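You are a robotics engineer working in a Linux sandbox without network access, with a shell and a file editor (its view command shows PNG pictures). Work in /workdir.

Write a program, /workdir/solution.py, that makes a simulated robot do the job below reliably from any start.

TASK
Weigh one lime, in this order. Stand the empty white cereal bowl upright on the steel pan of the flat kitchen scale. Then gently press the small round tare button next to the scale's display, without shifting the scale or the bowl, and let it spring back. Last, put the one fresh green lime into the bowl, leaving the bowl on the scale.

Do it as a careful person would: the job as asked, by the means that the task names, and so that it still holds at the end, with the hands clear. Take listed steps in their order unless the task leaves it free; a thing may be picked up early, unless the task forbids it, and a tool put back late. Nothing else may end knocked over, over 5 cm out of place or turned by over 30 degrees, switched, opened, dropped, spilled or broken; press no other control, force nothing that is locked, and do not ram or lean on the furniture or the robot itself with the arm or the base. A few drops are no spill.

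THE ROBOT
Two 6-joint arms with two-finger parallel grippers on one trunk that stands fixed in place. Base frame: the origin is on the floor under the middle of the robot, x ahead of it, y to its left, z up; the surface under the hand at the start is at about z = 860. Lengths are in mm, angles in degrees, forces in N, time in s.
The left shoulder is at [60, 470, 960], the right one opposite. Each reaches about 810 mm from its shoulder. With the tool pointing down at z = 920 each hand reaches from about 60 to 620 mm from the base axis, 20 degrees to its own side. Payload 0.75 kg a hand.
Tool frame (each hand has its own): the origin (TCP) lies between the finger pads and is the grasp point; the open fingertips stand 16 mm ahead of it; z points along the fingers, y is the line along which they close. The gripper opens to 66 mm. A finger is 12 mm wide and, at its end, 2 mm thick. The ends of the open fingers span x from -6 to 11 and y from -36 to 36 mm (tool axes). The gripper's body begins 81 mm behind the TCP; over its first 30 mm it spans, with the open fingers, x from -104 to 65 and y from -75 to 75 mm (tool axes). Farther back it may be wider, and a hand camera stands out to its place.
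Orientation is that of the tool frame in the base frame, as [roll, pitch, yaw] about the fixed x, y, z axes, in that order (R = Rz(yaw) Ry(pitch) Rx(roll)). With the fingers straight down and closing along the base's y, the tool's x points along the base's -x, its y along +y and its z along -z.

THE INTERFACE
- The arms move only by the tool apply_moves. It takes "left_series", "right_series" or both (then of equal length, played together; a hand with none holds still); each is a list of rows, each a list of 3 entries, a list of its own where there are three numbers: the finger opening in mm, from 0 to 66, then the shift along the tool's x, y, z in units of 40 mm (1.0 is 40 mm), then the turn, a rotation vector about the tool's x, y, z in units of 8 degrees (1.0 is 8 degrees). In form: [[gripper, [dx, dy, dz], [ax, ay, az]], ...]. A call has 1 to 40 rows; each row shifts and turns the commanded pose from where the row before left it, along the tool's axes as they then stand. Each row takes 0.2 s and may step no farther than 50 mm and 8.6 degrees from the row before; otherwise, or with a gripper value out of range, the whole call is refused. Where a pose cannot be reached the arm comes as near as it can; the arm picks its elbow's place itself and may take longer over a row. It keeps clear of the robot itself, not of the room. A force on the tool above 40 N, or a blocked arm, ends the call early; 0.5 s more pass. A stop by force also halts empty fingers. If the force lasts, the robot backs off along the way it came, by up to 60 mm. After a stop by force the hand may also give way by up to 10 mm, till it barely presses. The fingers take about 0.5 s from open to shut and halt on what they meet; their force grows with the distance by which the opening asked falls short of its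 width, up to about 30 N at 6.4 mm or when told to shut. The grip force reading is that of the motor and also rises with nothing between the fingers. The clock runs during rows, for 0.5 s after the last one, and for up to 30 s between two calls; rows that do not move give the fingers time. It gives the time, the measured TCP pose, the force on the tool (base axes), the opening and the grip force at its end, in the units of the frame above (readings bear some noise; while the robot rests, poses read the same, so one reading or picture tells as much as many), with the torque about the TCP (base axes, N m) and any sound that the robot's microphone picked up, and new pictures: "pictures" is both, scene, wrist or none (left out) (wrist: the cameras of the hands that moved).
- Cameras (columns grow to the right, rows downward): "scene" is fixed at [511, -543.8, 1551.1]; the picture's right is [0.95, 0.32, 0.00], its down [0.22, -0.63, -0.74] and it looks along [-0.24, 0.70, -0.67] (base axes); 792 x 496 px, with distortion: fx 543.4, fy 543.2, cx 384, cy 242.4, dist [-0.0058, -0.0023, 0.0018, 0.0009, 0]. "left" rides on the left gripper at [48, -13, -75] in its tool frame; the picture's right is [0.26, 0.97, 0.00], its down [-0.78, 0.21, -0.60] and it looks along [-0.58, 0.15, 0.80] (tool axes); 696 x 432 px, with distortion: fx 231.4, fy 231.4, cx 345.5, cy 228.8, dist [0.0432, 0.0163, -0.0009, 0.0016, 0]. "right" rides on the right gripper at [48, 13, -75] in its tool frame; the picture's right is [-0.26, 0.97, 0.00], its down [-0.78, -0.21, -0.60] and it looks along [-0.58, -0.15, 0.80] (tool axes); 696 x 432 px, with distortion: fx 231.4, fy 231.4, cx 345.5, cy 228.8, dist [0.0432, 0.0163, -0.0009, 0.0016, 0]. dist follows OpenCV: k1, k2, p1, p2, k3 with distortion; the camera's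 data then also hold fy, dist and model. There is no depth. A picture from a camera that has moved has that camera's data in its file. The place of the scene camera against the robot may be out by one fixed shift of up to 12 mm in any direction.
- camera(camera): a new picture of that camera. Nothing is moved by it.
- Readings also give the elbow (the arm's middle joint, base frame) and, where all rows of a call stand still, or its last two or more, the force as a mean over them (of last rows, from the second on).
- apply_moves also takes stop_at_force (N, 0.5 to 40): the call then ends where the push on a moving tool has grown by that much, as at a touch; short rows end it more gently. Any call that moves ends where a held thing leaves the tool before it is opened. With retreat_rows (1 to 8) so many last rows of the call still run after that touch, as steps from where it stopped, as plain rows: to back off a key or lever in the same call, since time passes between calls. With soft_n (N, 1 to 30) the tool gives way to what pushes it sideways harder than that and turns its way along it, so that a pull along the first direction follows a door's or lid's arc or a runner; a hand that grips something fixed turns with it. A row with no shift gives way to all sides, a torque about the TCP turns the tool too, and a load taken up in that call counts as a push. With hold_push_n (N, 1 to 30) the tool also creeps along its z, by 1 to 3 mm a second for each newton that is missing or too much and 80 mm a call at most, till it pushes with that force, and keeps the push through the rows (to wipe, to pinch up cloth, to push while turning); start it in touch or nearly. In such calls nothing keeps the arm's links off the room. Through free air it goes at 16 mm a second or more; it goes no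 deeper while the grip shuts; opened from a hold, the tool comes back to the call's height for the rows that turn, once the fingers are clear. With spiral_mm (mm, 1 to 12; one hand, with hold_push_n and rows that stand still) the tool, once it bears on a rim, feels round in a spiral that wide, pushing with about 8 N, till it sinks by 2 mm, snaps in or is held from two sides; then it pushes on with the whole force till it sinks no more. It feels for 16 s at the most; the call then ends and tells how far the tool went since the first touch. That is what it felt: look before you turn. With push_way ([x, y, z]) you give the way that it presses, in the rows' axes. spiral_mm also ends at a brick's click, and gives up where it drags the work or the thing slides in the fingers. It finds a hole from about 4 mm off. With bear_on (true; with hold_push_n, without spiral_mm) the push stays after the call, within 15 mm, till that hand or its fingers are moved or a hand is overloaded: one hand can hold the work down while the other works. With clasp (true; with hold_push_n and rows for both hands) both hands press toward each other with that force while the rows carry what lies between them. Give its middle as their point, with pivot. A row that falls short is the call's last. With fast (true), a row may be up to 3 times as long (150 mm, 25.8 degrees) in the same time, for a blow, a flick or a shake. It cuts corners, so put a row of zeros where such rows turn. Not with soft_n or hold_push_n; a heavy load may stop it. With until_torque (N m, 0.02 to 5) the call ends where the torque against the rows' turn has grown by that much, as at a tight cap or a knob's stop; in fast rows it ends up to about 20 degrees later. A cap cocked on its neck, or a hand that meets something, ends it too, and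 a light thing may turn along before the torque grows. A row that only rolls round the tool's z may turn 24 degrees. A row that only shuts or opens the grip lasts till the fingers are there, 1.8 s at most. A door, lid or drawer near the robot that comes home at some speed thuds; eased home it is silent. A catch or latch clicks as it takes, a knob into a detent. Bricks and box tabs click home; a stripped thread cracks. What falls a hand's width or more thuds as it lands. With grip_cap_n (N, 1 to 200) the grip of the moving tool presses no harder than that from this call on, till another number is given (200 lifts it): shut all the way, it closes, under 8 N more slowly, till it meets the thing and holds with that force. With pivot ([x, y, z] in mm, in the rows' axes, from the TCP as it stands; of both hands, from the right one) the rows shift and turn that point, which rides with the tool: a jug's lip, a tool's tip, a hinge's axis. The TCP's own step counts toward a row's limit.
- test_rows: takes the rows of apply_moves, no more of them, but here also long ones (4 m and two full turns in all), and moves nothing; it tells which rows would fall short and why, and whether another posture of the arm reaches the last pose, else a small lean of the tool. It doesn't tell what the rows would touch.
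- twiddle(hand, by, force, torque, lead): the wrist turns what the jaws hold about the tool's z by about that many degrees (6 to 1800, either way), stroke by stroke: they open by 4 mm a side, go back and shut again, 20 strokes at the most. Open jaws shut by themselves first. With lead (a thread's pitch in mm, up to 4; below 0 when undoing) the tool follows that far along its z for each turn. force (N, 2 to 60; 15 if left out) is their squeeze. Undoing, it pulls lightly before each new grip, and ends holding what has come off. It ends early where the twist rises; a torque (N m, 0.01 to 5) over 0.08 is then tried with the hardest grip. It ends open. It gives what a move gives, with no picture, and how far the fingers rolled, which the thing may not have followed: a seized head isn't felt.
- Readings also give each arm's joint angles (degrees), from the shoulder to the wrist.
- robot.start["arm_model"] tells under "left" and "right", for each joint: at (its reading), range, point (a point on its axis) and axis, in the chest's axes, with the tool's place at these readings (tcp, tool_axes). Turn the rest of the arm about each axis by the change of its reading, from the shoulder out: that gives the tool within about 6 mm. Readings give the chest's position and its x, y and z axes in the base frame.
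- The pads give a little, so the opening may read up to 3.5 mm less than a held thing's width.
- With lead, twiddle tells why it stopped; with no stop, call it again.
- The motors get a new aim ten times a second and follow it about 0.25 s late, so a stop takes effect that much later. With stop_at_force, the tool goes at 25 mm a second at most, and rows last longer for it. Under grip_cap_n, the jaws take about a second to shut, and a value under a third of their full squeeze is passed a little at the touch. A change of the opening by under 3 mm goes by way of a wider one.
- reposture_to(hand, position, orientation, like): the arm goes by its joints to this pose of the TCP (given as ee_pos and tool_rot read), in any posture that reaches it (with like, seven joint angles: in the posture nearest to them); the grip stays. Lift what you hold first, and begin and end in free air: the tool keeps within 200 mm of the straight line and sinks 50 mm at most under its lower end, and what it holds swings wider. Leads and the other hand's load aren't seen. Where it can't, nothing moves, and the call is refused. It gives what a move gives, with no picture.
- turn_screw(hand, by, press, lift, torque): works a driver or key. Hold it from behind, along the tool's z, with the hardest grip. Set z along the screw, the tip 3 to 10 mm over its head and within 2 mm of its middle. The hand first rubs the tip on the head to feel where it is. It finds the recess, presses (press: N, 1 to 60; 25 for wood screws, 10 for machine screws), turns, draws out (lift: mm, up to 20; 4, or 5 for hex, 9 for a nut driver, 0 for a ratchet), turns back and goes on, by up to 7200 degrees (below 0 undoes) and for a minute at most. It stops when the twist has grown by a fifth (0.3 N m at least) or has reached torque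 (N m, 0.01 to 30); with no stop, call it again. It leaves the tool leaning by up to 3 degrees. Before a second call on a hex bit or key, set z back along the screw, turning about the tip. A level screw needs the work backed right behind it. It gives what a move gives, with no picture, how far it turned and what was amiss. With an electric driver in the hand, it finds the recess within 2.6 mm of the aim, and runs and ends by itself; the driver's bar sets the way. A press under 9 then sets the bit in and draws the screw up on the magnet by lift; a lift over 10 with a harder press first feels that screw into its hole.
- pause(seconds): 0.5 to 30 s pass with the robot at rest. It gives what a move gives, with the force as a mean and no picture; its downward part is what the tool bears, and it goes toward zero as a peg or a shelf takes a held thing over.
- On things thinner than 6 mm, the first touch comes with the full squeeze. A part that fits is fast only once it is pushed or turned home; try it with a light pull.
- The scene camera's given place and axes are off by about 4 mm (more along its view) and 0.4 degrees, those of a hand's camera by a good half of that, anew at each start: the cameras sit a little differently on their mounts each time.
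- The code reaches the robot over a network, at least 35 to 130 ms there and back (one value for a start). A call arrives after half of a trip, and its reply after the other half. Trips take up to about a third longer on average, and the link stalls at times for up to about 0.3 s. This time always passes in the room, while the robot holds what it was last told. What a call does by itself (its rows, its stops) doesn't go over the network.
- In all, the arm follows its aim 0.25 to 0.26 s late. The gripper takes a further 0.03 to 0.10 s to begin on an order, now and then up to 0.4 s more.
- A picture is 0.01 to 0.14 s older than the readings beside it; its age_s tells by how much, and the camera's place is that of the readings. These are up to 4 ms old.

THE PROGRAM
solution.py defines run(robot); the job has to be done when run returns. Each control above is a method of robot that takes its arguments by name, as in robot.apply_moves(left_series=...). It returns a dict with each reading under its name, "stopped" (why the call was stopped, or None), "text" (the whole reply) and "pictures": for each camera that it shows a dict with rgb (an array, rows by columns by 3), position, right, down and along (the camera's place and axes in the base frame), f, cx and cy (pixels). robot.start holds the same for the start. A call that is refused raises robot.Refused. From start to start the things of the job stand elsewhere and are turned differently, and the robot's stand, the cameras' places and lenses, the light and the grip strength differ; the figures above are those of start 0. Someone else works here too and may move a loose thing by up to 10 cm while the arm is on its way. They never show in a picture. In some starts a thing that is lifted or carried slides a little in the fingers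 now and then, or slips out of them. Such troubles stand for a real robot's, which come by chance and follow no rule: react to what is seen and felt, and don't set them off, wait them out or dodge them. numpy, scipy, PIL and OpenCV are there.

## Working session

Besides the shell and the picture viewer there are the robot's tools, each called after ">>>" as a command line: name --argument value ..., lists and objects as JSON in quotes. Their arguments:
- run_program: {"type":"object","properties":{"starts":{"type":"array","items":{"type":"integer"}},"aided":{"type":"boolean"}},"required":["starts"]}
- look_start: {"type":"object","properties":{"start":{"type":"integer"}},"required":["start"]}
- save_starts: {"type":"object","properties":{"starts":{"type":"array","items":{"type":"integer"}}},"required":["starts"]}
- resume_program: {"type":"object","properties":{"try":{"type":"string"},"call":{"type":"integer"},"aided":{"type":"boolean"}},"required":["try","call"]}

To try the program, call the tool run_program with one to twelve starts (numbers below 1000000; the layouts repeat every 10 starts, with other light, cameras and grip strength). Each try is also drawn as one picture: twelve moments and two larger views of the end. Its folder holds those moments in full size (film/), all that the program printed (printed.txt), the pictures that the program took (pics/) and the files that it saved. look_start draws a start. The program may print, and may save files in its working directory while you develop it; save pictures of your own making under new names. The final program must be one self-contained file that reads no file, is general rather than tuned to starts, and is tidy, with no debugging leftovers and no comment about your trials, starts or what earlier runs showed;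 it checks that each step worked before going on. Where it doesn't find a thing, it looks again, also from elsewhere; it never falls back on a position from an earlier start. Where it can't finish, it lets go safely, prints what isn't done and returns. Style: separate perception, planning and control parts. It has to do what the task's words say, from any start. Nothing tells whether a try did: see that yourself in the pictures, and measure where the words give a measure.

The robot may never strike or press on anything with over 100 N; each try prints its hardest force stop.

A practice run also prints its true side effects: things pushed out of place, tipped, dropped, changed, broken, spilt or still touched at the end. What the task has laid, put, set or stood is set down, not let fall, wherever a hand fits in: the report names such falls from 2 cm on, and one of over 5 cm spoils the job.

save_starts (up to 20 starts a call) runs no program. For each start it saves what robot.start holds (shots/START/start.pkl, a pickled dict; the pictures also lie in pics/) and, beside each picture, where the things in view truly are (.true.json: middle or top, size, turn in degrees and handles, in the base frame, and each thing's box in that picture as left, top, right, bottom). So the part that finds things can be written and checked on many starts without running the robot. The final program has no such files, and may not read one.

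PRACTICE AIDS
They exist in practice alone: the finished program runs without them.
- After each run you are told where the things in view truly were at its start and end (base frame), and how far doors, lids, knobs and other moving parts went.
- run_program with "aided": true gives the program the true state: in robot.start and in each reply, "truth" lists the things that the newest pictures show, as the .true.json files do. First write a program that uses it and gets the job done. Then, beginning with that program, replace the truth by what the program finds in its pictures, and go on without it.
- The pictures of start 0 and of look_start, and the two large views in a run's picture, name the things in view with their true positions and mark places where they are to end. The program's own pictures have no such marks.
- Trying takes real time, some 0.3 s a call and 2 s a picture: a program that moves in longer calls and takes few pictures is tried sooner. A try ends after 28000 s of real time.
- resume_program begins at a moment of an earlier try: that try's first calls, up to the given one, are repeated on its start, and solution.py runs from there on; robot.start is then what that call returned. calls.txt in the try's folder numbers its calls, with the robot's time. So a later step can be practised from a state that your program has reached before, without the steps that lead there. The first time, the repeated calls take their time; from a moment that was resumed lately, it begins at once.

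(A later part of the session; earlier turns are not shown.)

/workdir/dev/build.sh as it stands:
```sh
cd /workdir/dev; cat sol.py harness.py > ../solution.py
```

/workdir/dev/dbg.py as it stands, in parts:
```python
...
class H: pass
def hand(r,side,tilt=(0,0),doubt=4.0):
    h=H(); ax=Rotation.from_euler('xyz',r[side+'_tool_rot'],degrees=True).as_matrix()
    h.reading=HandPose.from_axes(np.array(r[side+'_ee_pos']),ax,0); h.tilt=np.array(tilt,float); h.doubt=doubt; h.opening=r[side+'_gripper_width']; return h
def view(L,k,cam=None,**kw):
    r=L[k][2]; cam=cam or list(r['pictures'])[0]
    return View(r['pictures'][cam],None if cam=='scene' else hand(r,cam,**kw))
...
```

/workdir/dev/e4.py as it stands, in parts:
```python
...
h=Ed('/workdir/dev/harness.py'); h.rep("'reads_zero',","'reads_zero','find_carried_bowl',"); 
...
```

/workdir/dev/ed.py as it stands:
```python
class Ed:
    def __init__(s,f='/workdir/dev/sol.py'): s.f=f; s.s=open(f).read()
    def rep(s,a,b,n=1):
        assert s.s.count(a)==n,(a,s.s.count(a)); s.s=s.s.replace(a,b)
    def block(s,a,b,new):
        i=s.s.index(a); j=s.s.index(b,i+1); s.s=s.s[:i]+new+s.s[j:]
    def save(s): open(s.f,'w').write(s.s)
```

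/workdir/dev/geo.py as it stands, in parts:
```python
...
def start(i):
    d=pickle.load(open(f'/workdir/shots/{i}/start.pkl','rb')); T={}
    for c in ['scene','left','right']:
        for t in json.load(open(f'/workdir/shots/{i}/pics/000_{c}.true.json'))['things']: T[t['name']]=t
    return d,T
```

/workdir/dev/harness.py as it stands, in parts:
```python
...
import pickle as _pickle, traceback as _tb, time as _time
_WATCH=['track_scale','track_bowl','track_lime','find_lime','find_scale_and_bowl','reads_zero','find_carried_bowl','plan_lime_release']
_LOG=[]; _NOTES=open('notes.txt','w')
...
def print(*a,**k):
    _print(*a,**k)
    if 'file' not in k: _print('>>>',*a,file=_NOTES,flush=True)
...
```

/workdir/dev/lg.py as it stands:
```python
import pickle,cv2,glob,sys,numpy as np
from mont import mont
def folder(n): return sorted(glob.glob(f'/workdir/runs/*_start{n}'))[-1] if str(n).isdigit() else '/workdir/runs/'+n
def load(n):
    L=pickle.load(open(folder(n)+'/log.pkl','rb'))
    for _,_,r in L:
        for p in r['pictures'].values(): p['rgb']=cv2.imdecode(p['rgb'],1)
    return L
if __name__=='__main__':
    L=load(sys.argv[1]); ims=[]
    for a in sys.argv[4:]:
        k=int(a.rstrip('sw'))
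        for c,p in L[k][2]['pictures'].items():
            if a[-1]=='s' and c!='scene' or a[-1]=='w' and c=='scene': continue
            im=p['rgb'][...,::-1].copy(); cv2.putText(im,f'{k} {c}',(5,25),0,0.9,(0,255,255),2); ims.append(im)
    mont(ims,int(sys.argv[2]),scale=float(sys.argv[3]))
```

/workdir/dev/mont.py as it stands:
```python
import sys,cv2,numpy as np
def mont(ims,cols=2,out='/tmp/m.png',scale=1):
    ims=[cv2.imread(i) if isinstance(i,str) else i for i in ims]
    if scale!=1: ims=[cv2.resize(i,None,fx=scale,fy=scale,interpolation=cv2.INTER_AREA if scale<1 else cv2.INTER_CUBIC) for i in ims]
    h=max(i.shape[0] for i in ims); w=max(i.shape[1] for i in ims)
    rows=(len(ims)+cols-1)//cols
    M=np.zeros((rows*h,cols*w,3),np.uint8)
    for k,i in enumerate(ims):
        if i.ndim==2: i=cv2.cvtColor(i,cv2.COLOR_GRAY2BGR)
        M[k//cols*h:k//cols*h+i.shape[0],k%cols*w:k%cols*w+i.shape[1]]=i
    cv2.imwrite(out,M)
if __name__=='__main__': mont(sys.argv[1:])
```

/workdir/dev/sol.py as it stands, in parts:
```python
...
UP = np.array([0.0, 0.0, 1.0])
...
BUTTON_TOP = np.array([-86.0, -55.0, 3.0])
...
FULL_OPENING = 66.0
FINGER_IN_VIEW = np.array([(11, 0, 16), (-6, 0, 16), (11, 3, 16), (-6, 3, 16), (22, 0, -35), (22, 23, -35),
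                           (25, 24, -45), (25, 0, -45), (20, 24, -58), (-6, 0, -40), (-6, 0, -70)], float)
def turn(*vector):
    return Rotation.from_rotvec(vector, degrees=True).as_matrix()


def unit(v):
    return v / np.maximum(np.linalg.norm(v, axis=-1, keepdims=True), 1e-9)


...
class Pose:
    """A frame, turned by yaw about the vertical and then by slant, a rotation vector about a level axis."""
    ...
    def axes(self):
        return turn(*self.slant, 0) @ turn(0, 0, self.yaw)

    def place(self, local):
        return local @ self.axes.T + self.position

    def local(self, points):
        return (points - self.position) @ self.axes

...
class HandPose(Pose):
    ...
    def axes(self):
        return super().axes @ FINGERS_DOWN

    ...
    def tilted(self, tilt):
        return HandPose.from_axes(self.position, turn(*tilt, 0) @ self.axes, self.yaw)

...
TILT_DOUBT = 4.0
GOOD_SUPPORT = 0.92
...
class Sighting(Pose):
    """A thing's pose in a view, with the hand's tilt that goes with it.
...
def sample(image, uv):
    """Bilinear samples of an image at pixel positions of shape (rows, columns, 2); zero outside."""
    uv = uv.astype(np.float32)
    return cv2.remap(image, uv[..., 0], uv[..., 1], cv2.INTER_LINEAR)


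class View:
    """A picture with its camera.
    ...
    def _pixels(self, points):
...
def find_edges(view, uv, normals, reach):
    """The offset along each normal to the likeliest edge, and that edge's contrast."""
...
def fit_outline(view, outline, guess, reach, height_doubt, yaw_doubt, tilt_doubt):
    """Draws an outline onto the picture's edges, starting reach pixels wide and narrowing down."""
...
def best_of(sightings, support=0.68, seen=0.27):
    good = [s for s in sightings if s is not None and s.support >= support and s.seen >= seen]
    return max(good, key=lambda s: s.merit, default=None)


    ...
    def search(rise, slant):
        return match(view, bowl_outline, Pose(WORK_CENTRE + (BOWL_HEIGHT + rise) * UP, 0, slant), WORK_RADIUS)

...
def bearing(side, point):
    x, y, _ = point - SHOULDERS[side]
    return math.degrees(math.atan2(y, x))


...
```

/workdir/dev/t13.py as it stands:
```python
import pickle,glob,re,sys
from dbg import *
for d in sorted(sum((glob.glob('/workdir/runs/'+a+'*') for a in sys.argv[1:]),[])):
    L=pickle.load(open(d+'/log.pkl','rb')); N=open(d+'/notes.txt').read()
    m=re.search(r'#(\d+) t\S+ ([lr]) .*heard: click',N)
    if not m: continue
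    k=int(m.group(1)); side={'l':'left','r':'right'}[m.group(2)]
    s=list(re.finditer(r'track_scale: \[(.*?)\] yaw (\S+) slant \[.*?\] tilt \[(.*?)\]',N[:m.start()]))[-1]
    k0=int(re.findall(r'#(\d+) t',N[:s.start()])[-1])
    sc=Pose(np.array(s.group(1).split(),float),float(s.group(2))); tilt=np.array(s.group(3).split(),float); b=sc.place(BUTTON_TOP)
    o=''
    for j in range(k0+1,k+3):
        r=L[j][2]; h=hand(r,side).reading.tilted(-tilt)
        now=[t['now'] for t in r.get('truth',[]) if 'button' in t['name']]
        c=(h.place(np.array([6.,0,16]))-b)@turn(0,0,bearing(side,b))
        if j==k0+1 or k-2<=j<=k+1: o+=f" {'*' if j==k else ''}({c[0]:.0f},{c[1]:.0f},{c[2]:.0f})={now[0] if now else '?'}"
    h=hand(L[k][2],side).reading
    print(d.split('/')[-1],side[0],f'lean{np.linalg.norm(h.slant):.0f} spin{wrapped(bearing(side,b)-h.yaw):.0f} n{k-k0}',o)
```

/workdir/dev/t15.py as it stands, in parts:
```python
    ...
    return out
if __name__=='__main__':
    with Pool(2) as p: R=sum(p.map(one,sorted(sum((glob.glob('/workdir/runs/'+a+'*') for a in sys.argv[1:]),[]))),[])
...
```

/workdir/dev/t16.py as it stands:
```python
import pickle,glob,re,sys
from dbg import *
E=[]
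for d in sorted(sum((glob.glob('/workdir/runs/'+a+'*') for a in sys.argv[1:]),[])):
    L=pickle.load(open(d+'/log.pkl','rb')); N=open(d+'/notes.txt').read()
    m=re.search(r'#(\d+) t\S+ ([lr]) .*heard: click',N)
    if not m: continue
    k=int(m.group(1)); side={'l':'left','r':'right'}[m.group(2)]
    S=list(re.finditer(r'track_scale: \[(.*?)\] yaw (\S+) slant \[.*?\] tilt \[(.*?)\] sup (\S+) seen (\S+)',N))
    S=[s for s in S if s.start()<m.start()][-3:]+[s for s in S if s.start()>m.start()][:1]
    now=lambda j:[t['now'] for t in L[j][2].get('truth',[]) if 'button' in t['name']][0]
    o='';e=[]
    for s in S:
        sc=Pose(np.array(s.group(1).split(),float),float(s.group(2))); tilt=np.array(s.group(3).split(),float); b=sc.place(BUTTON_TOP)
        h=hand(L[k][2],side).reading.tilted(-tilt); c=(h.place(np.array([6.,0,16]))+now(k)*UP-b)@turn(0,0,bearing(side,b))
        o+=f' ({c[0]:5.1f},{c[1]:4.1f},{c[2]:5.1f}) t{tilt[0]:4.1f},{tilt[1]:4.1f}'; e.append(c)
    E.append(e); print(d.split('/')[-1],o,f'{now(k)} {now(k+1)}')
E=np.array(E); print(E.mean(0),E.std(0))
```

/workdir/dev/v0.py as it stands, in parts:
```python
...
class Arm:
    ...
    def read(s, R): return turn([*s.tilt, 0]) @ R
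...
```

View /tmp/m.png

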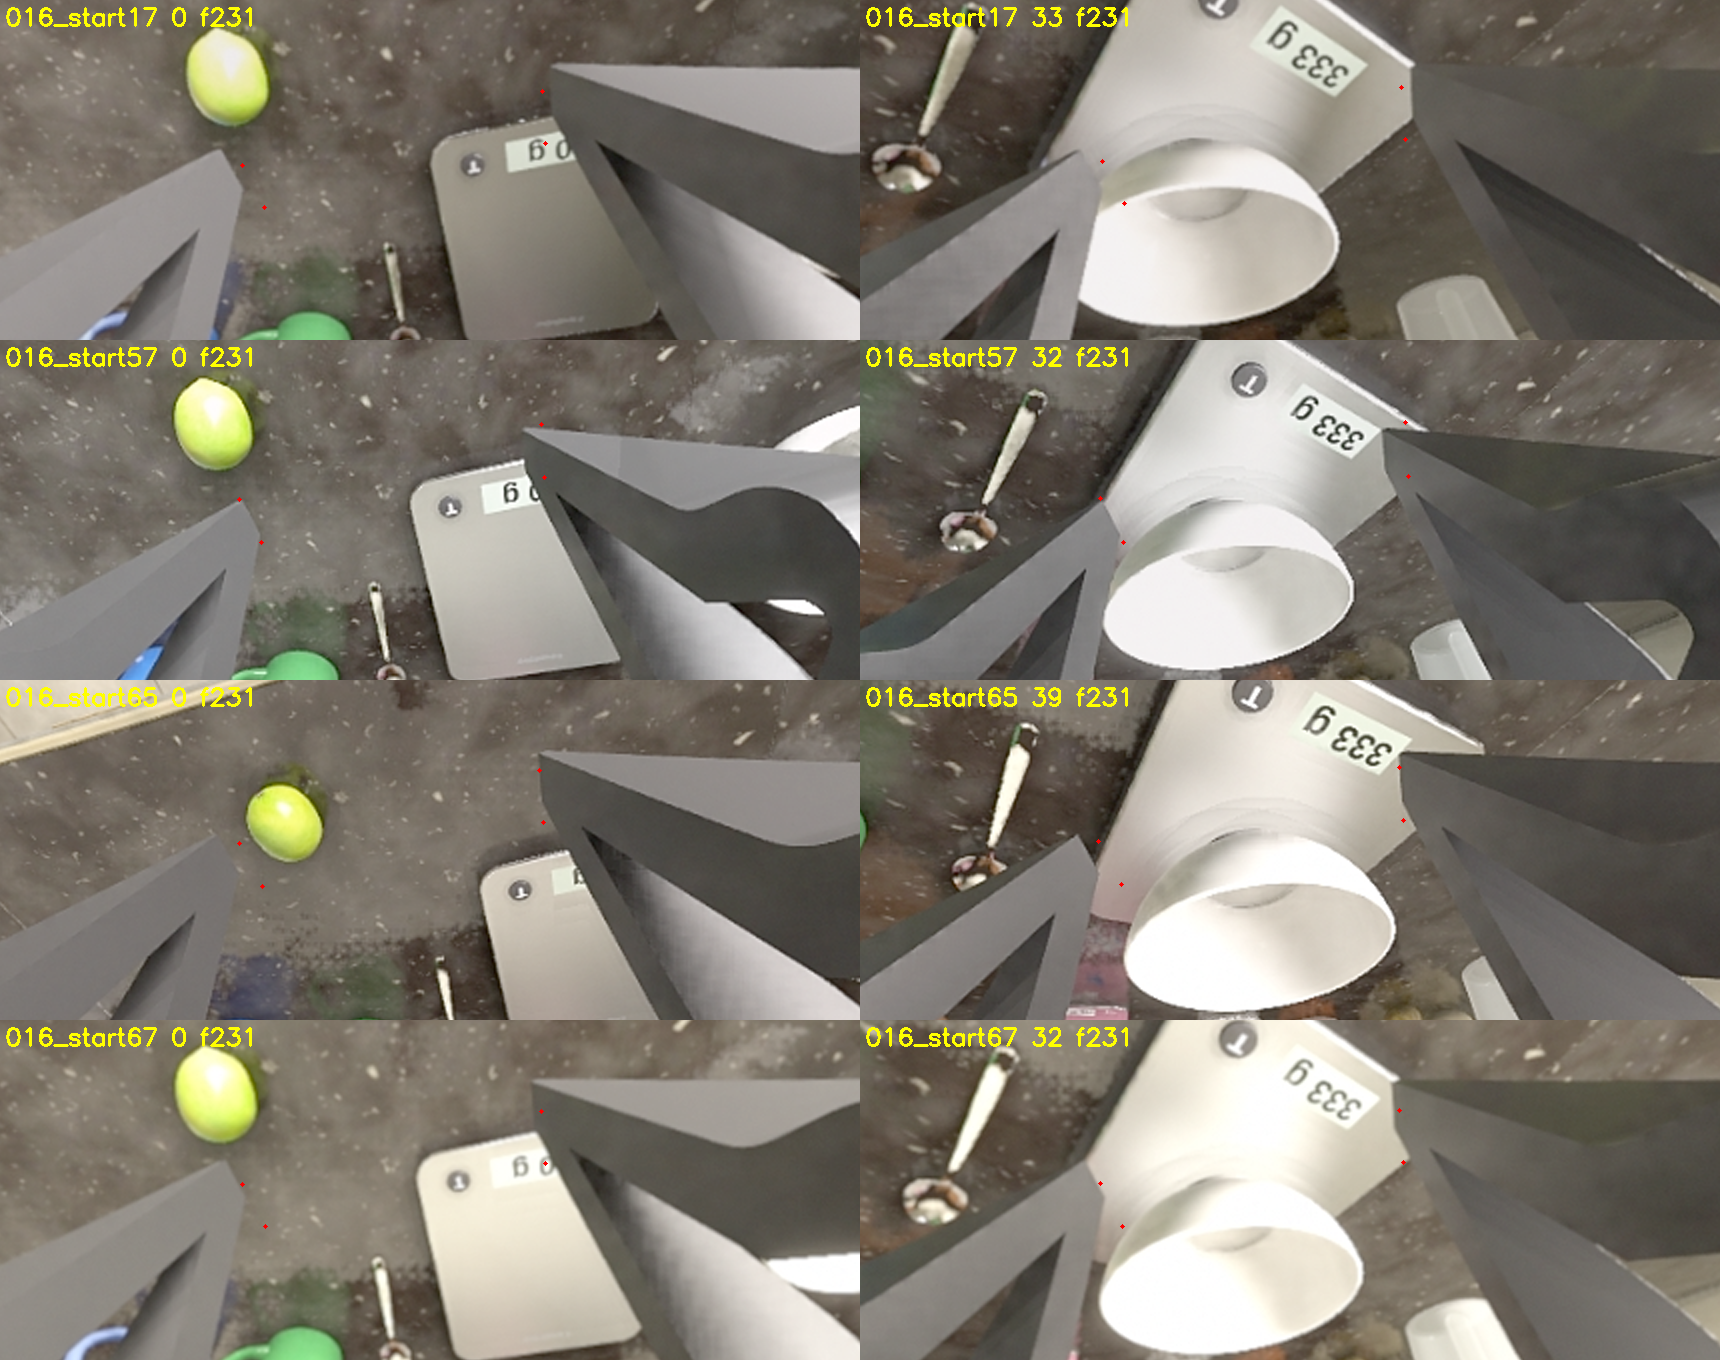

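```bash
cd /workdir/dev; cat > t17.py <<'EOF'
from dbg import *
from scipy.optimize import least_squares
L=load('016_start17'); v=view(L,0,'right'); h=hand(L[0][2],'right'); R=h.reading
P=np.array([(6,-33,16),(-6,-33,16),(6,33,16),(-6,33,16)],float)
uv=(np.array([(221,150),(241,188),(552,64),(553,115)])+[300,240]+.5)/2-.5
s=least_squares(lambda d:(v._pixels(R.place(P+d))-uv).ravel(),np.zeros(3)); print(s.x,s.fun); d=s.x
ims=[]
for y in (-33,33):
    xs,zs=np.meshgrid(np.arange(-30,40,.125),np.arange(25,-70,-.125))
    g=np.stack([xs,np.full_like(xs,y),zs],-1)
    im=(sample(v.rgb,v._pixels(R.place(g+d)))[...,::-1]**0.6*255).astype(np.uint8).copy()
    for x in range(-30,40,10):
        for z in range(20,-70,-10):
            p=(int((x+30)*8),int((25-z)*8)); cv2.circle(im,p,2,(0,0,255),-1)
            if x==-30 or z==20: cv2.putText(im,f'{x},{z}',(p[0]+3,p[1]-3),0,.4,(0,255,255),1)
    ims.append(im)
cv2.imwrite('/tmp/m.png',np.hstack(ims+[cv2.copyMakeBorder((v.rgb[...,::-1]**0.6*255).astype(np.uint8),0,760-432,0,0,0)]))
EOF
python t17.py
```

```text
[ 8.1  0.5 -5.9] [-1.1 -2.6  2.   2.2 -0.9 -1.9  0.2  2.5]
```

View /tmp/m.png

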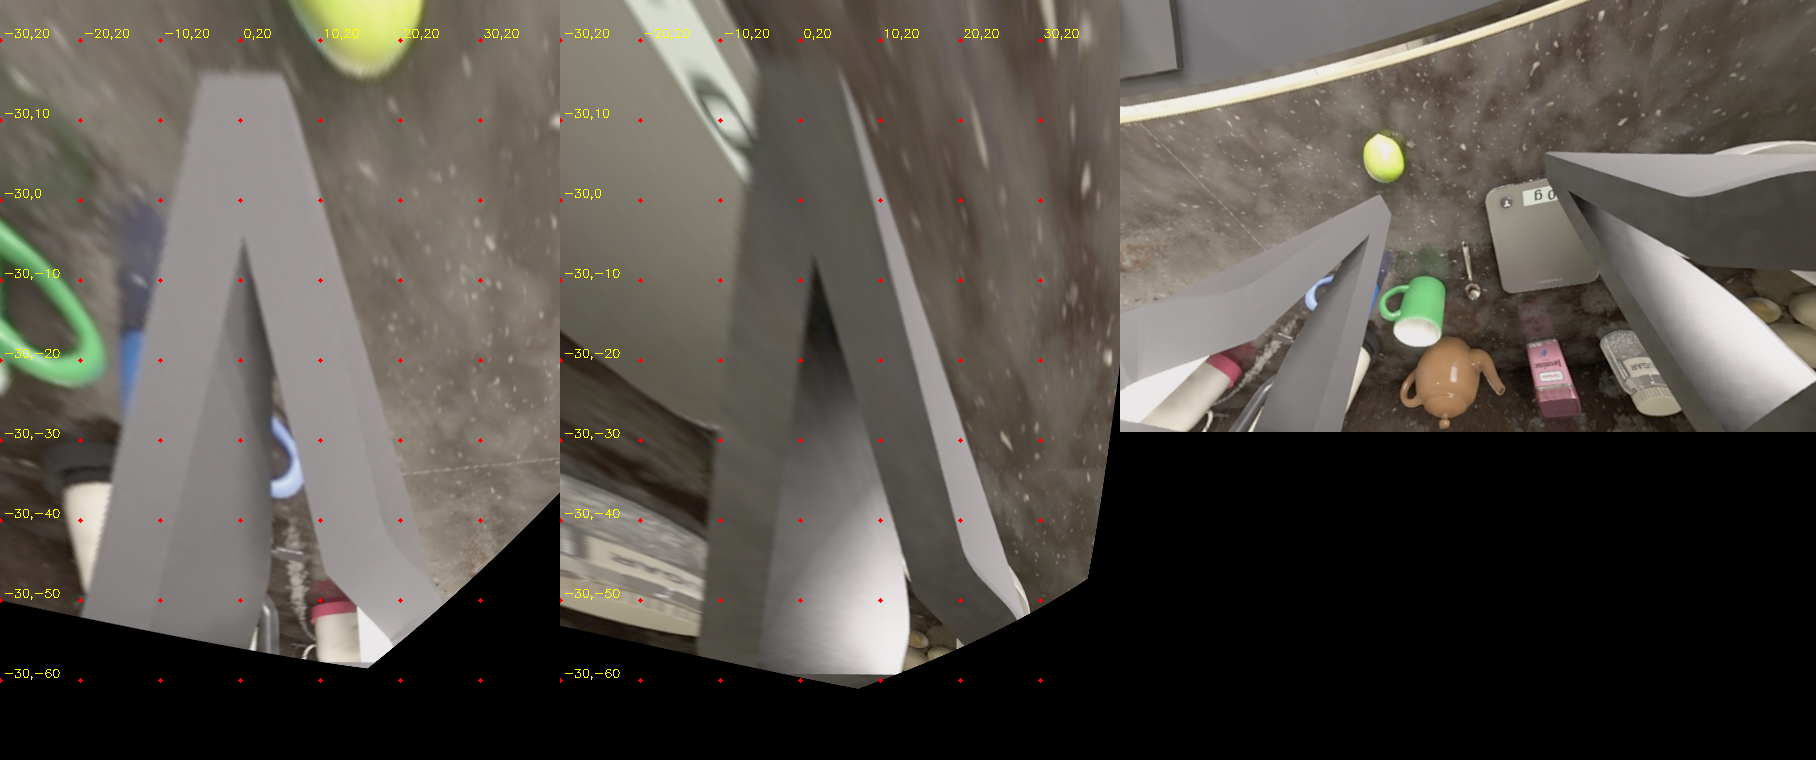

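```bash
cd /workdir/dev; cat > t18.py <<'EOF'
import glob,os,pickle,itertools,sys
from dbg import *
from scipy.optimize import least_squares
from multiprocessing import Pool
def collect():
    seen={}
    for d in sorted(glob.glob('/workdir/runs/01[1-9]_start*')): seen[d.split('start')[-1]]=d
    D=[]
    for s,d in seen.items():
        L=pickle.load(open(d+'/log.pkl','rb'))
        for cam in ('left','right'):
            ks=[k for k in range(len(L)) if cam in L[k][2]['pictures'] and L[k][2][cam+'_gripper_width']>54][:3]
            for k in ks:
                r=L[k][2]; D.append((os.path.basename(d),k,cam,{**{a:b for a,b in r.items() if a.startswith(cam)},'pictures':{cam:r['pictures'][cam]}}))
    pickle.dump(D,open('/tmp/fingers.pkl','wb'))
def get(e):
    n,k,cam,r=e; p=dict(r['pictures'][cam]); p['rgb']=cv2.imdecode(p['rgb'],1); return View(p),hand(r,cam)
def edges(m,opening):
    w0,s,za,s2,y0,y1,t0,s3=m; zb=-32
    def pt(x,z,out=0): return (x,y0+y1*(16-z)+out,z)
    wb=w0+s*(16-zb); sb=s2*(za-zb)
    segs=[(pt(-w0,16),pt(w0,16),6),(pt(-w0,16),pt(-wb,zb),18),(pt(w0,16),pt(wb,zb),18),(pt(0,za),pt(-sb,zb),10),(pt(0,za),pt(sb,zb),10),(pt(w0,16,t0),pt(wb,zb,t0+s3*(16-zb)),18)]
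    P=[];T=[];I=[]
    for side in (-1,1):
        for i,(a,b,n) in enumerate(segs):
            a,b=[(np.array(q)+[0,opening/2,0])*[1,side,1] for q in (a,b)]
            for f in (np.arange(n)+.7)/(n+.4): P.append(a+f*(b-a)); T.append(unit(b-a)); I.append(i)
    return np.array(P),np.array(T),np.array(I)
def calib(v,h,m,starts):
    P,T,_=edges(m,h.opening); A=h.reading.axes
    fits=[fit_outline(v,lambda eye:(P@A.T,T@A.T),Pose(h.reading.place(np.array(s,float))),10,50,0.01,0.01) for s in starts]
    b=max(fits,key=lambda f:f.merit); return h.reading.local(b.position),b.support
def job(a):
    e,m,d=a; v,h=get(e)
    d,sup=calib(v,h,m,list(itertools.product((-5,0,5),repeat=3)) if d is None else [d])
    P,T,I=edges(m,h.opening); uv=v._pixels(h.reading.place(P+d)); nr=unit(v._pixels(h.reading.place(P+d+.5*T))-uv)[:,::-1]*[-1,1]
    off,c=find_edges(v,uv,nr,5.0); v.rgb=v.lab=v.free=v.glare=None
    return d,sup,uv+off[:,None]*nr,nr,c,v,h.reading,h.opening
if __name__=='__main__':
    if not os.path.exists('/tmp/fingers.pkl'): collect()
    D=pickle.load(open('/tmp/fingers.pkl','rb'))[::3]; print(len(D))
    m=np.array([5,.215,-5,.26,0,0.0,2,.42]); ds=[None]*len(D)
    np.set_printoptions(precision=3)
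    for it in range(4):
        with Pool(2) as p: R=p.map(job,[(e,m,None if it<2 else d) for e,d in zip(D,ds)])
        ds=[r[0] for r in R]; print('sup',np.percentile([r[1] for r in R],[0,10,50,90]),'mean',np.mean(ds,0),'sd',np.std(ds,0))
        G=[r for r in R if r[1]>np.percentile([r[1] for r in R],40)]
        def res(x):
            out=[]
            for i,(d,sup,tg,nr,c,v,rd,op) in enumerate(G):
                P,_,_=edges(x[:8],op); out.append(np.sum((v._pixels(rd.place(P+x[8+3*i:11+3*i]))-tg)*nr,1)*np.clip(c/3,0,1))
            return np.concatenate(out+[x[8:]/3])
        from scipy.sparse import lil_matrix
        n=len(G[0][2]); S=lil_matrix((n*len(G)+3*len(G),8+3*len(G)))
        for i in range(len(G)):
            S[i*n:(i+1)*n,:8]=1; S[i*n:(i+1)*n,8+3*i:11+3*i]=1
            for j in range(3): S[n*len(G)+3*i+j,8+3*i+j]=1
        s=least_squares(res,np.r_[m,np.ravel([g[0] for g in G])],jac_sparsity=S,loss='cauchy',f_scale=1.0,x_scale='jac',max_nfev=25); m=s.x[:8]
        print(m,np.median(np.abs(s.fun)),s.x[8:].reshape(-1,3).mean(0),flush=True)
EOF
time python t18.py
```

```text
110
sup [0.581 0.648 0.728 0.801] mean [ 4.354 -0.339 -2.253] sd [2.165 1.633 2.835]
[ 5.161  0.22  -3.394  0.245 -0.397  0.021 -0.083  0.362] 0.41300203257087653 [ 4.563 -0.33  -2.054]
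sup [0.506 0.756 0.863 0.926] mean [ 4.696 -0.406 -2.526] sd [2.089 1.573 2.445]
[ 5.185  0.22  -3.169  0.249 -0.678  0.033  0.081  0.346] 0.414153056983907 [ 4.831 -0.297 -2.694]
sup [0.5   0.774 0.887 0.944] mean [ 4.631 -0.391 -2.4  ] sd [2.071 1.547 2.415]
[ 5.189  0.221 -3.05   0.249 -0.809  0.038  0.364  0.338] 0.4012427577990298 [ 4.702 -0.389 -2.732]
sup [0.5   0.793 0.897 0.95 ] mean [ 4.576 -0.392 -2.379] sd [2.074 1.539 2.424]
[ 5.195  0.222 -2.936  0.249 -0.863  0.041  0.575  0.332] 0.3939042268407704 [ 4.691 -0.37  -2.576]
real	7m15.281s
user	10m37.729s
sys	0m1.809s
```

```bash
cd /workdir/dev; cat > p10.py <<'EOF'
from ed import Ed
e=Ed()
e.rep('import copy\nimport math','import copy\nimport itertools\nimport math')
e.rep('''                           (25, 24, -45), (25, 0, -45), (20, 24, -58), (-6, 0, -40), (-6, 0, -70)], float)
''','''                           (25, 24, -45), (25, 0, -45), (20, 24, -58), (-6, 0, -40), (-6, 0, -70)], float)
FINGER_EDGES = np.array([[(-1.9, 0, 16), (8.7, 0, 16)], [(8.7, 0.6, 16), (19.4, 18.5, -32)],
                         [(-1.9, 0, 16), (-12.6, 2, -32)], [(8.7, 0, 16), (19.4, 2, -32)],
                         [(3.4, 0.8, -3.5), (-3.7, 2, -32)], [(3.4, 0.8, -3.5), (10.5, 2, -32)]])
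''')
e.rep('''            self.pivot, self.tilt = hand.reading.position, hand.tilt
''','''            self.origin -= hand.reading.axes @ hand.fingers.position
            self.pivot, self.tilt = hand.reading.position, hand.tilt
''')
e.rep('''            for side in (-1, 1):
                uv = self._pixels(hand.reading.place((FINGER_IN_VIEW + [0, hand.opening / 2, 0]) * [1, side, 1]))
''','''            for finger in on_both_fingers(FINGER_IN_VIEW, hand.opening):
                uv = self._pixels(hand.reading.place(finger))
''')
e.rep('''def over_scale(''','''def on_both_fingers(points, opening):
    return [(points + [0, opening / 2, 0]) * [1, side, 1] for side in (-1, 1)]


def over_scale(''')
e.rep('''def track_scale(view''','''def find_fingers(picture, hand):
    """The shift, in the tool frame, at which the fingers show: the camera sits off its given place by as much."""
    view = View(picture)
    starts, ends = np.vstack(on_both_fingers(FINGER_EDGES, hand.opening)).swapaxes(0, 1) @ hand.reading.axes.T
    edges = np.linspace(starts, ends, 14)[1:-1].reshape(-1, 3), np.tile(unit(ends - starts), (12, 1))
    guesses = hand.reading.place(np.array(list(itertools.product((-4, 0, 4), repeat=3))))
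    fingers = best_of(fit_outline(view, lambda _eye: edges, Pose(guess), 10.0, 50.0, 0.01, 0.01) for guess in guesses)
    return fingers and replace(fingers, position=hand.reading.local(fingers.position))


def track_scale(view''')
e.rep('''        self.tilt, self.doubt = np.zeros(2), TILT_DOUBT
''','''        self.tilt, self.doubt = np.zeros(2), TILT_DOUBT
        self.fingers = Sighting(np.zeros(3))
''')
e.rep('''        self.aim, self.grip = self.reading, min(max(self.opening, 0.0), FULL_OPENING)
''','''        self.aim, self.grip = self.reading, min(max(self.opening, 0.0), FULL_OPENING)
        self._calibrate_camera()
''')
e.rep('''    def _row(self''','''    def _calibrate_camera(self):
        """Keeps the best sighting of the open fingers, until one is good."""
        picture = self.reply["pictures"].get(self.side)
        if picture and self.opening > 50 and not self.holding and self.fingers.support <= GOOD_SUPPORT:
            self.fingers = best_of((self.fingers, find_fingers(picture, self))) or self.fingers

    def _row(self''')
e.rep('''rest=rest, pictures="wrist")
''','''rest=rest, pictures="wrist")
        self._calibrate_camera()
''')
e.rep('tip = np.array([4 * math.cos','tip = np.array([3 + 4 * math.cos')
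e.save()
EOF
python p10.py; sed -i 's/h.opening=r\[side+._gripper_width.\]; return h/h.opening=r[side+"_gripper_width"]; h.fingers=Sighting(np.array(shift,float)); return h/; s/def hand(r,side,tilt=(0,0),doubt=4.0)/def hand(r,side,tilt=(0,0),doubt=4.0,shift=(0,0,0))/' dbg.py; grep -n "def hand" -A3 dbg.py
cat > t19.py <<'EOF'
import pickle,time
from dbg import *
from multiprocessing import Pool
def job(e):
    n,k,cam,r=e; p=dict(r['pictures'][cam]); p['rgb']=cv2.imdecode(p['rgb'],1); t=time.process_time()
    return n,k,cam,r[cam+'_gripper_width'],find_fingers(p,hand(r,cam)),time.process_time()-t
if __name__=='__main__':
    with Pool(2) as p: R=p.map(job,pickle.load(open('/tmp/fingers.pkl','rb')))
    pickle.dump(R,open('/tmp/t19.pkl','wb'))
EOF
time python t19.py
```

```text
7:def hand(r,side,tilt=(0,0),doubt=4.0,shift=(0,0,0)):
8-    h=H(); ax=Rotation.from_euler('xyz',r[side+'_tool_rot'],degrees=True).as_matrix()
9-    h.reading=HandPose.from_axes(np.array(r[side+'_ee_pos']),ax,0); h.tilt=np.array(tilt,float); h.doubt=doubt; h.opening=r[side+"_gripper_width"]; h.fingers=Sighting(np.array(shift,float)); return h
10-def view(L,k,cam=None,**kw):
real	4m19.438s
user	8m25.728s
sys	0m0.675s
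```

```bash
cd /workdir/dev; python - <<'EOF'
import pickle,collections
from dbg import *
np.set_printoptions(precision=2)
R=pickle.load(open('/tmp/t19.pkl','rb')); G=collections.defaultdict(list)
for n,k,cam,w,s,t in R: G[n,cam].append((k,w,s))
print('time',np.mean([r[5] for r in R]),'None',sum(r[4] is None for r in R),len(R))
E=[];B={}
for key,g in G.items():
    ok=[x for x in g if x[2]]
    b=max(ok,key=lambda x:x[2].support)[2]; B[key]=b
    for k,w,s in ok:
        if s is not b: E.append((s.support,w,*(s.position-b.position),np.linalg.norm(s.position-b.position)))
E=np.array(E)
for lo,hi in ((.68,.75),(.75,.8),(.8,.85),(.85,.92),(.92,1.1)):
    m=(E[:,0]>=lo)&(E[:,0]<hi); print(lo,m.sum(),np.percentile(E[m,5],[50,90,100]))
print('opening 56',E[E[:,1]<60,2:5].mean(0))
for cam in ('left','right'):
    P=np.array([b.position for k,b in B.items() if k[1]==cam]); print(cam,P.mean(0),P.std(0),np.abs(P).max(0),np.percentile([b.support for k,b in B.items() if k[1]==cam],[0,10,50]))
print('first picture',np.percentile([g[0][2].support if g[0][2] else 0 for g in G.values()],[0,5,10,25,50]))
pickle.dump({(k[0].split('start')[1],k[1]):b.position for k,b in B.items()},open('/tmp/shift.pkl','wb'))
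EOF
cat > t20.py <<'EOF'
import pickle,glob,re,sys
from dbg import *
SH=pickle.load(open('/tmp/shift.pkl','rb')); E=[]
for d in sorted(sum((glob.glob('/workdir/runs/'+a+'*') for a in sys.argv[1:]),[])):
    L=pickle.load(open(d+'/log.pkl','rb')); N=open(d+'/notes.txt').read()
    m=re.search(r'#(\d+) t\S+ ([lr]) .*heard: click',N); k=int(m.group(1)); side='right'
    s=list(re.finditer(r'track_scale: \[(.*?)\] yaw (\S+) slant \[.*?\] tilt \[(.*?)\]',N[:m.start()]))[-1]
    now=lambda j:[t['now'] for t in L[j][2].get('truth',[]) if 'button' in t['name']][0]
    sc=Pose(np.array(s.group(1).split(),float),float(s.group(2))); tilt=np.array(s.group(3).split(),float); b=sc.place(BUTTON_TOP)
    h=hand(L[k][2],side).reading.tilted(-tilt); sh=SH[d.split('start')[1],side]
    c=lambda q:(h.place(np.array([8.7,0,16])+q)+now(k)*UP-b)@turn(0,0,bearing(side,b))
    E.append([c(0),c(sh)])
    if now(k+1)<1.9: print(d[-11:],c(0),c(sh),now(k),now(k+1))
E=np.array(E); print(E.mean(0),E.std(0))
EOF
python t20.py 014 015 016
```

```text
time 1.5215184415242426 None 3 330
0.68 2 [1.86 1.98 2.01]
0.75 19 [1.61 3.29 4.28]
0.8 57 [1.57 2.44 3.28]
0.85 116 [1.25 2.05 3.83]
0.92 21 [1.25 2.02 2.32]
opening 56 [ 0.53 -0.06 -1.26]
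left [ 0.19 -0.82 -0.44] [2.06 1.44 2.59] [5.37 4.87 8.21] [0.78 0.89 0.94]
right [-0.07  0.14  0.41] [2.16 1.25 2.37] [4.76 3.13 6.96] [0.84 0.88 0.92]
first picture [0.75 0.79 0.82 0.85 0.89]
014_start43 [-0.2 -0.8 -2.8] [ 1.5 -0.6 -2. ] 1.1 1.8
014_start49 [-0.3 -0.5 -2.6] [-1.4  2.  -1.1] 1.0 1.8
015_start57 [0.3 0.3 3.2] [ 6.9 -2.8 -0.6] 1.4 -0.0
015_start60 [-0.7 -0.2 -3.6] [ 1.9  1.5 -2.3] 0.9 1.5
016_start17 [-3.8 -0.1 -7.8] [-9.5  0.4 -2.6] 0.9 1.2
016_start66 [-4.1 -0.7 -4.1] [-4.5 -1.3 -2. ] 1.0 1.8
016_start70 [-3.2  0.5  2.1] [-6.4  1.   0. ] 1.2 1.5
[[-1.  -0.1 -1.3]
 [-0.9 -0.1 -1.5]] [[1.9 0.5 2.3]
 [3.7 1.3 0.8]]
```

```bash
cd /workdir/dev; python - <<'EOF'
from ed import Ed
e=Ed()
e.rep('self.fingers.support <= GOOD_SUPPORT:','self.fingers.support < 0.85:')
e.save()
EOF
sed -i "s/_WATCH=\['track_scale'/_WATCH=['find_fingers','track_scale'/" harness.py; sed -i 's/np.array(\[6.,0,16\])/np.array([8.7,0,16])/' t13.py t16.py; sh build.sh; python -c "import sol"; cp sol.py sol_v14.py
```

```text
(no output)
```

>>> run_program --starts '[17,57,74,75,76,77,78,79,80,81,82,83]' --aided true

```text
start 17: the program ran to its end; ended at 120 s after 65 calls; force stops 0; side effects: none; picture: runs/017_start17/film.png
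truly, at the start (base frame, mm): cereal bowl middle [440.0, 180.0, 894.0], turned -90.0 degrees; kitchen scale pan top [498.0, -20.0, 878.0], turned -90.0 degrees; kitchen scale tare button middle [394.0, -75.0, 879.0], slid to -0.0 (shut 0.0, open 2.0); lime middle [295.0, -225.0, 883.0], turned -6.0 degrees; kitchen scale middle [480.0, -20.0, 869.0], turned -90.0 degrees; teaspoon middle [530.0, -160.0, 867.0], turned -5.0 degrees; mug middle [550.0, -270.0, 907.0], turned -130.0 degrees; measuring jug middle [560.0, 350.0, 932.0], turned -120.0 degrees; mug middle [510.0, -390.0, 907.0], turned -160.0 degrees
truly, at the end (base frame, mm): cereal bowl middle [497.0, -15.0, 912.0], turned -100.0 degrees; kitchen scale pan top [498.0, -20.0, 878.0], turned -90.0 degrees; kitchen scale tare button middle [394.0, -75.0, 879.0], slid to -0.0 (shut 0.0, open 2.0); lime middle [504.0, -8.0, 909.0], turned 41.0 degrees
truly, parts that move: kitchen scale tare button slides from 0 (shut) to 2 (open) mm: -0 at the start, -0 to 2 on the way, -0 at the end
Done: the bowl is on the scale, tared, with the lime in it.

start 57: the program ran to its end; ended at 121 s after 65 calls; force stops 0; side effects: none; picture: runs/017_start57/film.png
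truly, at the start (base frame, mm): cereal bowl middle [440.0, 180.0, 894.0], turned -90.0 degrees; kitchen scale pan top [498.0, -20.0, 878.0], turned -90.0 degrees; kitchen scale tare button middle [394.0, -75.0, 879.0], slid to -0.0 (shut 0.0, open 2.0); lime middle [295.0, -225.0, 883.0], turned -6.0 degrees; kitchen scale middle [480.0, -20.0, 869.0], turned -90.0 degrees; teaspoon middle [530.0, -160.0, 867.0], turned -5.0 degrees; mug middle [550.0, -270.0, 907.0], turned -130.0 degrees; measuring jug middle [560.0, 350.0, 932.0], turned -120.0 degrees; mug middle [510.0, -390.0, 907.0], turned -160.0 degrees
truly, at the end (base frame, mm): cereal bowl middle [499.0, -26.0, 912.0], turned -102.0 degrees; kitchen scale pan top [498.0, -20.0, 878.0], turned -90.0 degrees; kitchen scale tare button middle [394.0, -75.0, 879.0], slid to -0.0 (shut 0.0, open 2.0); lime middle [510.0, -21.0, 909.0], turned 44.0 degrees
truly, parts that move: kitchen scale tare button slides from 0 (shut) to 2 (open) mm: -0 at the start, -0 to 2 on the way, -0 at the end
Done: the bowl is on the scale, tared, with the lime in it.

start 74: the program ran to its end; ended at 120 s after 68 calls; force stops 0; side effects: none; picture: runs/017_start74/film.png
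truly, at the start (base frame, mm): cereal bowl middle [440.0, 180.0, 894.0], turned -90.0 degrees; kitchen scale pan top [498.0, -20.0, 878.0], turned -90.0 degrees; kitchen scale tare button middle [394.0, -75.0, 879.0], slid to -0.0 (shut 0.0, open 2.0); lime middle [431.0, -272.0, 883.0], turned 146.0 degrees; kitchen scale middle [480.0, -20.0, 869.0], turned -90.0 degrees; teaspoon middle [530.0, -160.0, 867.0], turned -5.0 degrees; mug middle [550.0, -270.0, 907.0], turned -130.0 degrees; measuring jug middle [560.0, 350.0, 932.0], turned -120.0 degrees; mug middle [510.0, -390.0, 907.0], turned -160.0 degrees
truly, at the end (base frame, mm): cereal bowl middle [497.0, -15.0, 912.0], turned -101.0 degrees; kitchen scale tare button middle [394.0, -75.0, 879.0], slid to -0.0 (shut 0.0, open 2.0); lime middle [504.0, 0.0, 909.0], turned -132.0 degrees
truly, parts that move: kitchen scale tare button slides from 0 (shut) to 2 (open) mm: -0 at the start, -0 to 2 on the way, -0 at the end
Done: the bowl is on the scale, tared, with the lime in it.

start 75: the program ran to its end; ended at 128 s after 69 calls; force stops 0; side effects: none; picture: runs/017_start75/film.png
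truly, at the start (base frame, mm): cereal bowl middle [490.0, 180.0, 894.0], turned -90.0 degrees; kitchen scale pan top [548.0, -20.0, 878.0], turned -90.0 degrees; kitchen scale tare button middle [444.0, -75.0, 879.0], slid to -0.0 (shut 0.0, open 2.0); lime middle [340.0, -230.0, 883.0], turned -170.0 degrees; kitchen scale middle [530.0, -20.0, 869.0], turned -90.0 degrees; measuring jug middle [610.0, 350.0, 932.0], turned -120.0 degrees; teaspoon middle [580.0, -160.0, 867.0], turned -5.0 degrees; mug middle [600.0, -270.0, 907.0], turned -130.0 degrees
truly, at the end (base frame, mm): cereal bowl middle [547.0, -17.0, 912.0], turned -106.0 degrees; kitchen scale pan top [548.0, -20.0, 878.0], turned -90.0 degrees; kitchen scale tare button middle [444.0, -75.0, 879.0], slid to -0.0 (shut 0.0, open 2.0); lime middle [556.0, -2.0, 910.0], turned -141.0 degrees
truly, parts that move: kitchen scale tare button slides from 0 (shut) to 2 (open) mm: -0 at the start, -0 to 2 on the way, -0 at the end
Done: the bowl is on the scale, tared, with the lime in it.

start 76: the program ran to its end; ended at 118 s after 66 calls; force stops 0; side effects: none; picture: runs/017_start76/film.png
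truly, at the start (base frame, mm): cereal bowl middle [440.0, 180.0, 894.0], turned -90.0 degrees; kitchen scale pan top [498.0, -20.0, 878.0], turned -90.0 degrees; kitchen scale tare button middle [394.0, -75.0, 879.0], slid to -0.0 (shut 0.0, open 2.0); lime middle [381.0, -233.0, 883.0], turned -155.0 degrees; kitchen scale middle [480.0, -20.0, 869.0], turned -90.0 degrees; teaspoon middle [530.0, -160.0, 867.0], turned -5.0 degrees; mug middle [550.0, -270.0, 907.0], turned -130.0 degrees; measuring jug middle [560.0, 350.0, 932.0], turned -120.0 degrees; mug middle [510.0, -390.0, 907.0], turned -160.0 degrees
truly, at the end (base frame, mm): cereal bowl middle [495.0, -15.0, 912.0], turned -103.0 degrees; kitchen scale tare button middle [394.0, -75.0, 879.0], slid to -0.0 (shut 0.0, open 2.0); lime middle [501.0, -7.0, 909.0], turned -135.0 degrees
truly, parts that move: kitchen scale tare button slides from 0 (shut) to 2 (open) mm: -0 at the start, -0 to 2 on the way, -0 at the end; kettle switch turns from 0 (shut) to 14 (open) degrees: 0 at the start, 0 to 0 on the way, 0 at the end
Done: the bowl is on the scale, tared, with the lime in it.

start 77: the program ran to its end; ended at 116 s after 65 calls; force stops 0; side effects: none; picture: runs/017_start77/film.png
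truly, at the start (base frame, mm): cereal bowl middle [440.0, 180.0, 894.0], turned -90.0 degrees; kitchen scale pan top [498.0, -20.0, 878.0], turned -90.0 degrees; kitchen scale tare button middle [394.0, -75.0, 879.0], slid to -0.0 (shut 0.0, open 2.0); lime middle [295.0, -225.0, 883.0], turned -6.0 degrees; kitchen scale middle [480.0, -20.0, 869.0], turned -90.0 degrees; teaspoon middle [530.0, -160.0, 867.0], turned -5.0 degrees; mug middle [550.0, -270.0, 907.0], turned -130.0 degrees; measuring jug middle [560.0, 350.0, 932.0], turned -120.0 degrees; mug middle [510.0, -390.0, 907.0], turned -160.0 degrees
truly, at the end (base frame, mm): cereal bowl middle [500.0, -23.0, 912.0], turned -100.0 degrees; kitchen scale tare button middle [394.0, -75.0, 879.0], slid to -0.0 (shut 0.0, open 2.0); lime middle [509.0, -19.0, 909.0], turned 38.0 degrees
truly, parts that move: kitchen scale tare button slides from 0 (shut) to 2 (open) mm: -0 at the start, -0 to 2 on the way, -0 at the end
Done: the bowl is on the scale, tared, with the lime in it.

start 78: the program ran to its end; ended at 120 s after 67 calls; force stops 0; side effects: none; picture: runs/017_start78/film.png
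truly, at the start (base frame, mm): cereal bowl middle [490.0, 230.0, 894.0], turned -90.0 degrees; kitchen scale pan top [548.0, 30.0, 878.0], turned -90.0 degrees; kitchen scale tare button middle [444.0, -25.0, 879.0], slid to -0.0 (shut 0.0, open 2.0); lime middle [302.0, -168.0, 883.0], turned 123.0 degrees; kitchen scale middle [530.0, 30.0, 869.0], turned -90.0 degrees; teaspoon middle [580.0, -110.0, 867.0], turned -5.0 degrees; mug middle [600.0, -220.0, 907.0], turned -130.0 degrees; measuring jug middle [610.0, 400.0, 932.0], turned -120.0 degrees; mug middle [560.0, -340.0, 907.0], turned -160.0 degrees
truly, at the end (base frame, mm): cereal bowl middle [542.0, 22.0, 912.0], turned -107.0 degrees; kitchen scale pan top [548.0, 30.0, 878.0], turned -90.0 degrees; kitchen scale tare button middle [444.0, -25.0, 879.0], slid to -0.0 (shut 0.0, open 2.0); lime middle [550.0, 37.0, 909.0], turned -109.0 degrees
truly, parts that move: kitchen scale tare button slides from 0 (shut) to 2 (open) mm: -0 at the start, -0 to 2 on the way, -0 at the end
Done: the bowl is on the scale, tared, with the lime in it.

start 79: the program ran to its end; ended at 124 s after 65 calls; force stops 0; side effects: none; picture: runs/017_start79/film.png
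truly, at the start (base frame, mm): cereal bowl middle [440.0, 180.0, 894.0], turned -90.0 degrees; kitchen scale pan top [498.0, -20.0, 878.0], turned -90.0 degrees; kitchen scale tare button middle [394.0, -75.0, 879.0], slid to -0.0 (shut 0.0, open 2.0); lime middle [283.0, -53.0, 883.0], turned -172.0 degrees; kitchen scale middle [480.0, -20.0, 869.0], turned -90.0 degrees; measuring jug middle [560.0, 350.0, 932.0], turned -120.0 degrees; teaspoon middle [530.0, -160.0, 867.0], turned -5.0 degrees; mug middle [550.0, -270.0, 907.0], turned -130.0 degrees; mug middle [510.0, -390.0, 907.0], turned -160.0 degrees
truly, at the end (base frame, mm): cereal bowl middle [499.0, -23.0, 912.0], turned -100.0 degrees; kitchen scale pan top [498.0, -20.0, 878.0], turned -90.0 degrees; kitchen scale tare button middle [394.0, -75.0, 879.0], slid to -0.0 (shut 0.0, open 2.0); lime middle [509.0, -17.0, 909.0], turned -136.0 degrees
truly, parts that move: kitchen scale tare button slides from 0 (shut) to 2 (open) mm: -0 at the start, -0 to 2 on the way, -0 at the end
Done: the bowl is on the scale, tared, with the lime in it.

start 80: the program ran to its end; ended at 123 s after 65 calls; force stops 0; side effects: none; picture: runs/017_start80/film.png
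truly, at the start (base frame, mm): cereal bowl middle [490.0, 230.0, 894.0], turned -90.0 degrees; kitchen scale pan top [548.0, 30.0, 878.0], turned -90.0 degrees; kitchen scale tare button middle [444.0, -25.0, 879.0], slid to -0.0 (shut 0.0, open 2.0); lime middle [423.0, -167.0, 883.0], turned -149.0 degrees; kitchen scale middle [530.0, 30.0, 869.0], turned -90.0 degrees; teaspoon middle [580.0, -110.0, 867.0], turned -5.0 degrees; mug middle [600.0, -220.0, 907.0], turned -130.0 degrees; measuring jug middle [610.0, 400.0, 932.0], turned -120.0 degrees
truly, at the end (base frame, mm): cereal bowl middle [541.0, 24.0, 912.0], turned -106.0 degrees; kitchen scale pan top [548.0, 30.0, 878.0], turned -90.0 degrees; kitchen scale tare button middle [444.0, -25.0, 879.0], slid to -0.0 (shut 0.0, open 2.0); lime middle [547.0, 38.0, 909.0], turned -115.0 degrees
truly, parts that move: kitchen scale tare button slides from 0 (shut) to 2 (open) mm: -0 at the start, -0 to 2 on the way, -0 at the end
Done: the bowl is on the scale, tared, with the lime in it.

start 81: the program ran to its end; ended at 117 s after 64 calls; force stops 0; side effects: none; picture: runs/017_start81/film.png
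truly, at the start (base frame, mm): cereal bowl middle [440.0, 180.0, 894.0], turned -90.0 degrees; kitchen scale pan top [498.0, -20.0, 878.0], turned -90.0 degrees; kitchen scale tare button middle [394.0, -75.0, 879.0], slid to -0.0 (shut 0.0, open 2.0); lime middle [294.0, -253.0, 883.0], turned 163.0 degrees; kitchen scale middle [480.0, -20.0, 869.0], turned -90.0 degrees; teaspoon middle [530.0, -160.0, 867.0], turned -5.0 degrees; mug middle [550.0, -270.0, 907.0], turned -130.0 degrees; measuring jug middle [560.0, 350.0, 932.0], turned -120.0 degrees; mug middle [510.0, -390.0, 907.0], turned -160.0 degrees
truly, at the end (base frame, mm): cereal bowl middle [500.0, -15.0, 912.0], turned -99.0 degrees; kitchen scale tare button middle [394.0, -75.0, 879.0], slid to -0.0 (shut 0.0, open 2.0); lime middle [514.0, -7.0, 909.0], turned -139.0 degrees; mug middle [510.0, -390.0, 907.0], turned -160.0 degrees; mug middle [550.0, -270.0, 907.0], turned -130.0 degrees
truly, parts that move: kitchen scale tare button slides from 0 (shut) to 2 (open) mm: -0 at the start, -0 to 2 on the way, -0 at the end
Done: the bowl is on the scale, tared, with the lime in it.

start 82: the program ran to its end; ended at 126 s after 66 calls; force stops 0; side effects: none; picture: runs/017_start82/film.png
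truly, at the start (base frame, mm): cereal bowl middle [440.0, 180.0, 894.0], turned -90.0 degrees; kitchen scale pan top [498.0, -20.0, 878.0], turned -90.0 degrees; kitchen scale tare button middle [394.0, -75.0, 879.0], slid to -0.0 (shut 0.0, open 2.0); lime middle [406.0, -253.0, 883.0], turned -101.0 degrees; kitchen scale middle [480.0, -20.0, 869.0], turned -90.0 degrees; measuring jug middle [560.0, 350.0, 932.0], turned -120.0 degrees; teaspoon middle [530.0, -160.0, 867.0], turned -5.0 degrees; mug middle [550.0, -270.0, 907.0], turned -130.0 degrees; mug middle [510.0, -390.0, 907.0], turned -160.0 degrees
truly, at the end (base frame, mm): cereal bowl middle [500.0, -22.0, 912.0], turned -99.0 degrees; kitchen scale tare button middle [394.0, -75.0, 879.0], slid to -0.0 (shut 0.0, open 2.0); lime middle [508.0, -14.0, 909.0], turned 33.0 degrees; mug middle [510.0, -390.0, 907.0], turned -160.0 degrees
truly, parts that move: kitchen scale tare button slides from 0 (shut) to 2 (open) mm: -0 at the start, -0 to 2 on the way, -0 at the end; kettle switch turns from 0 (shut) to 14 (open) degrees: 0 at the start, 0 to 0 on the way, 0 at the end
Done: the bowl is on the scale, tared, with the lime in it.

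start 83: the program ran to its end; ended at 130 s after 66 calls; force stops 0; side effects: none; picture: runs/017_start83/film.png
truly, at the start (base frame, mm): cereal bowl middle [490.0, 230.0, 894.0], turned -90.0 degrees; kitchen scale pan top [548.0, 30.0, 878.0], turned -90.0 degrees; kitchen scale tare button middle [444.0, -25.0, 879.0], slid to -0.0 (shut 0.0, open 2.0); lime middle [282.0, -59.0, 883.0], turned 122.0 degrees; kitchen scale middle [530.0, 30.0, 869.0], turned -90.0 degrees; teaspoon middle [580.0, -110.0, 867.0], turned -5.0 degrees; mug middle [600.0, -220.0, 907.0], turned -130.0 degrees; measuring jug middle [610.0, 400.0, 932.0], turned -120.0 degrees; mug middle [560.0, -340.0, 907.0], turned -160.0 degrees
truly, at the end (base frame, mm): cereal bowl middle [549.0, 27.0, 912.0], turned -105.0 degrees; kitchen scale tare button middle [444.0, -25.0, 879.0], slid to -0.0 (shut 0.0, open 2.0); lime middle [561.0, 12.0, 911.0], turned -72.0 degrees
truly, parts that move: kitchen scale tare button slides from 0 (shut) to 2 (open) mm: -0 at the start, -0 to 2 on the way, -0 at the end
Done: the bowl is on the scale, tared, with the lime in it.
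```

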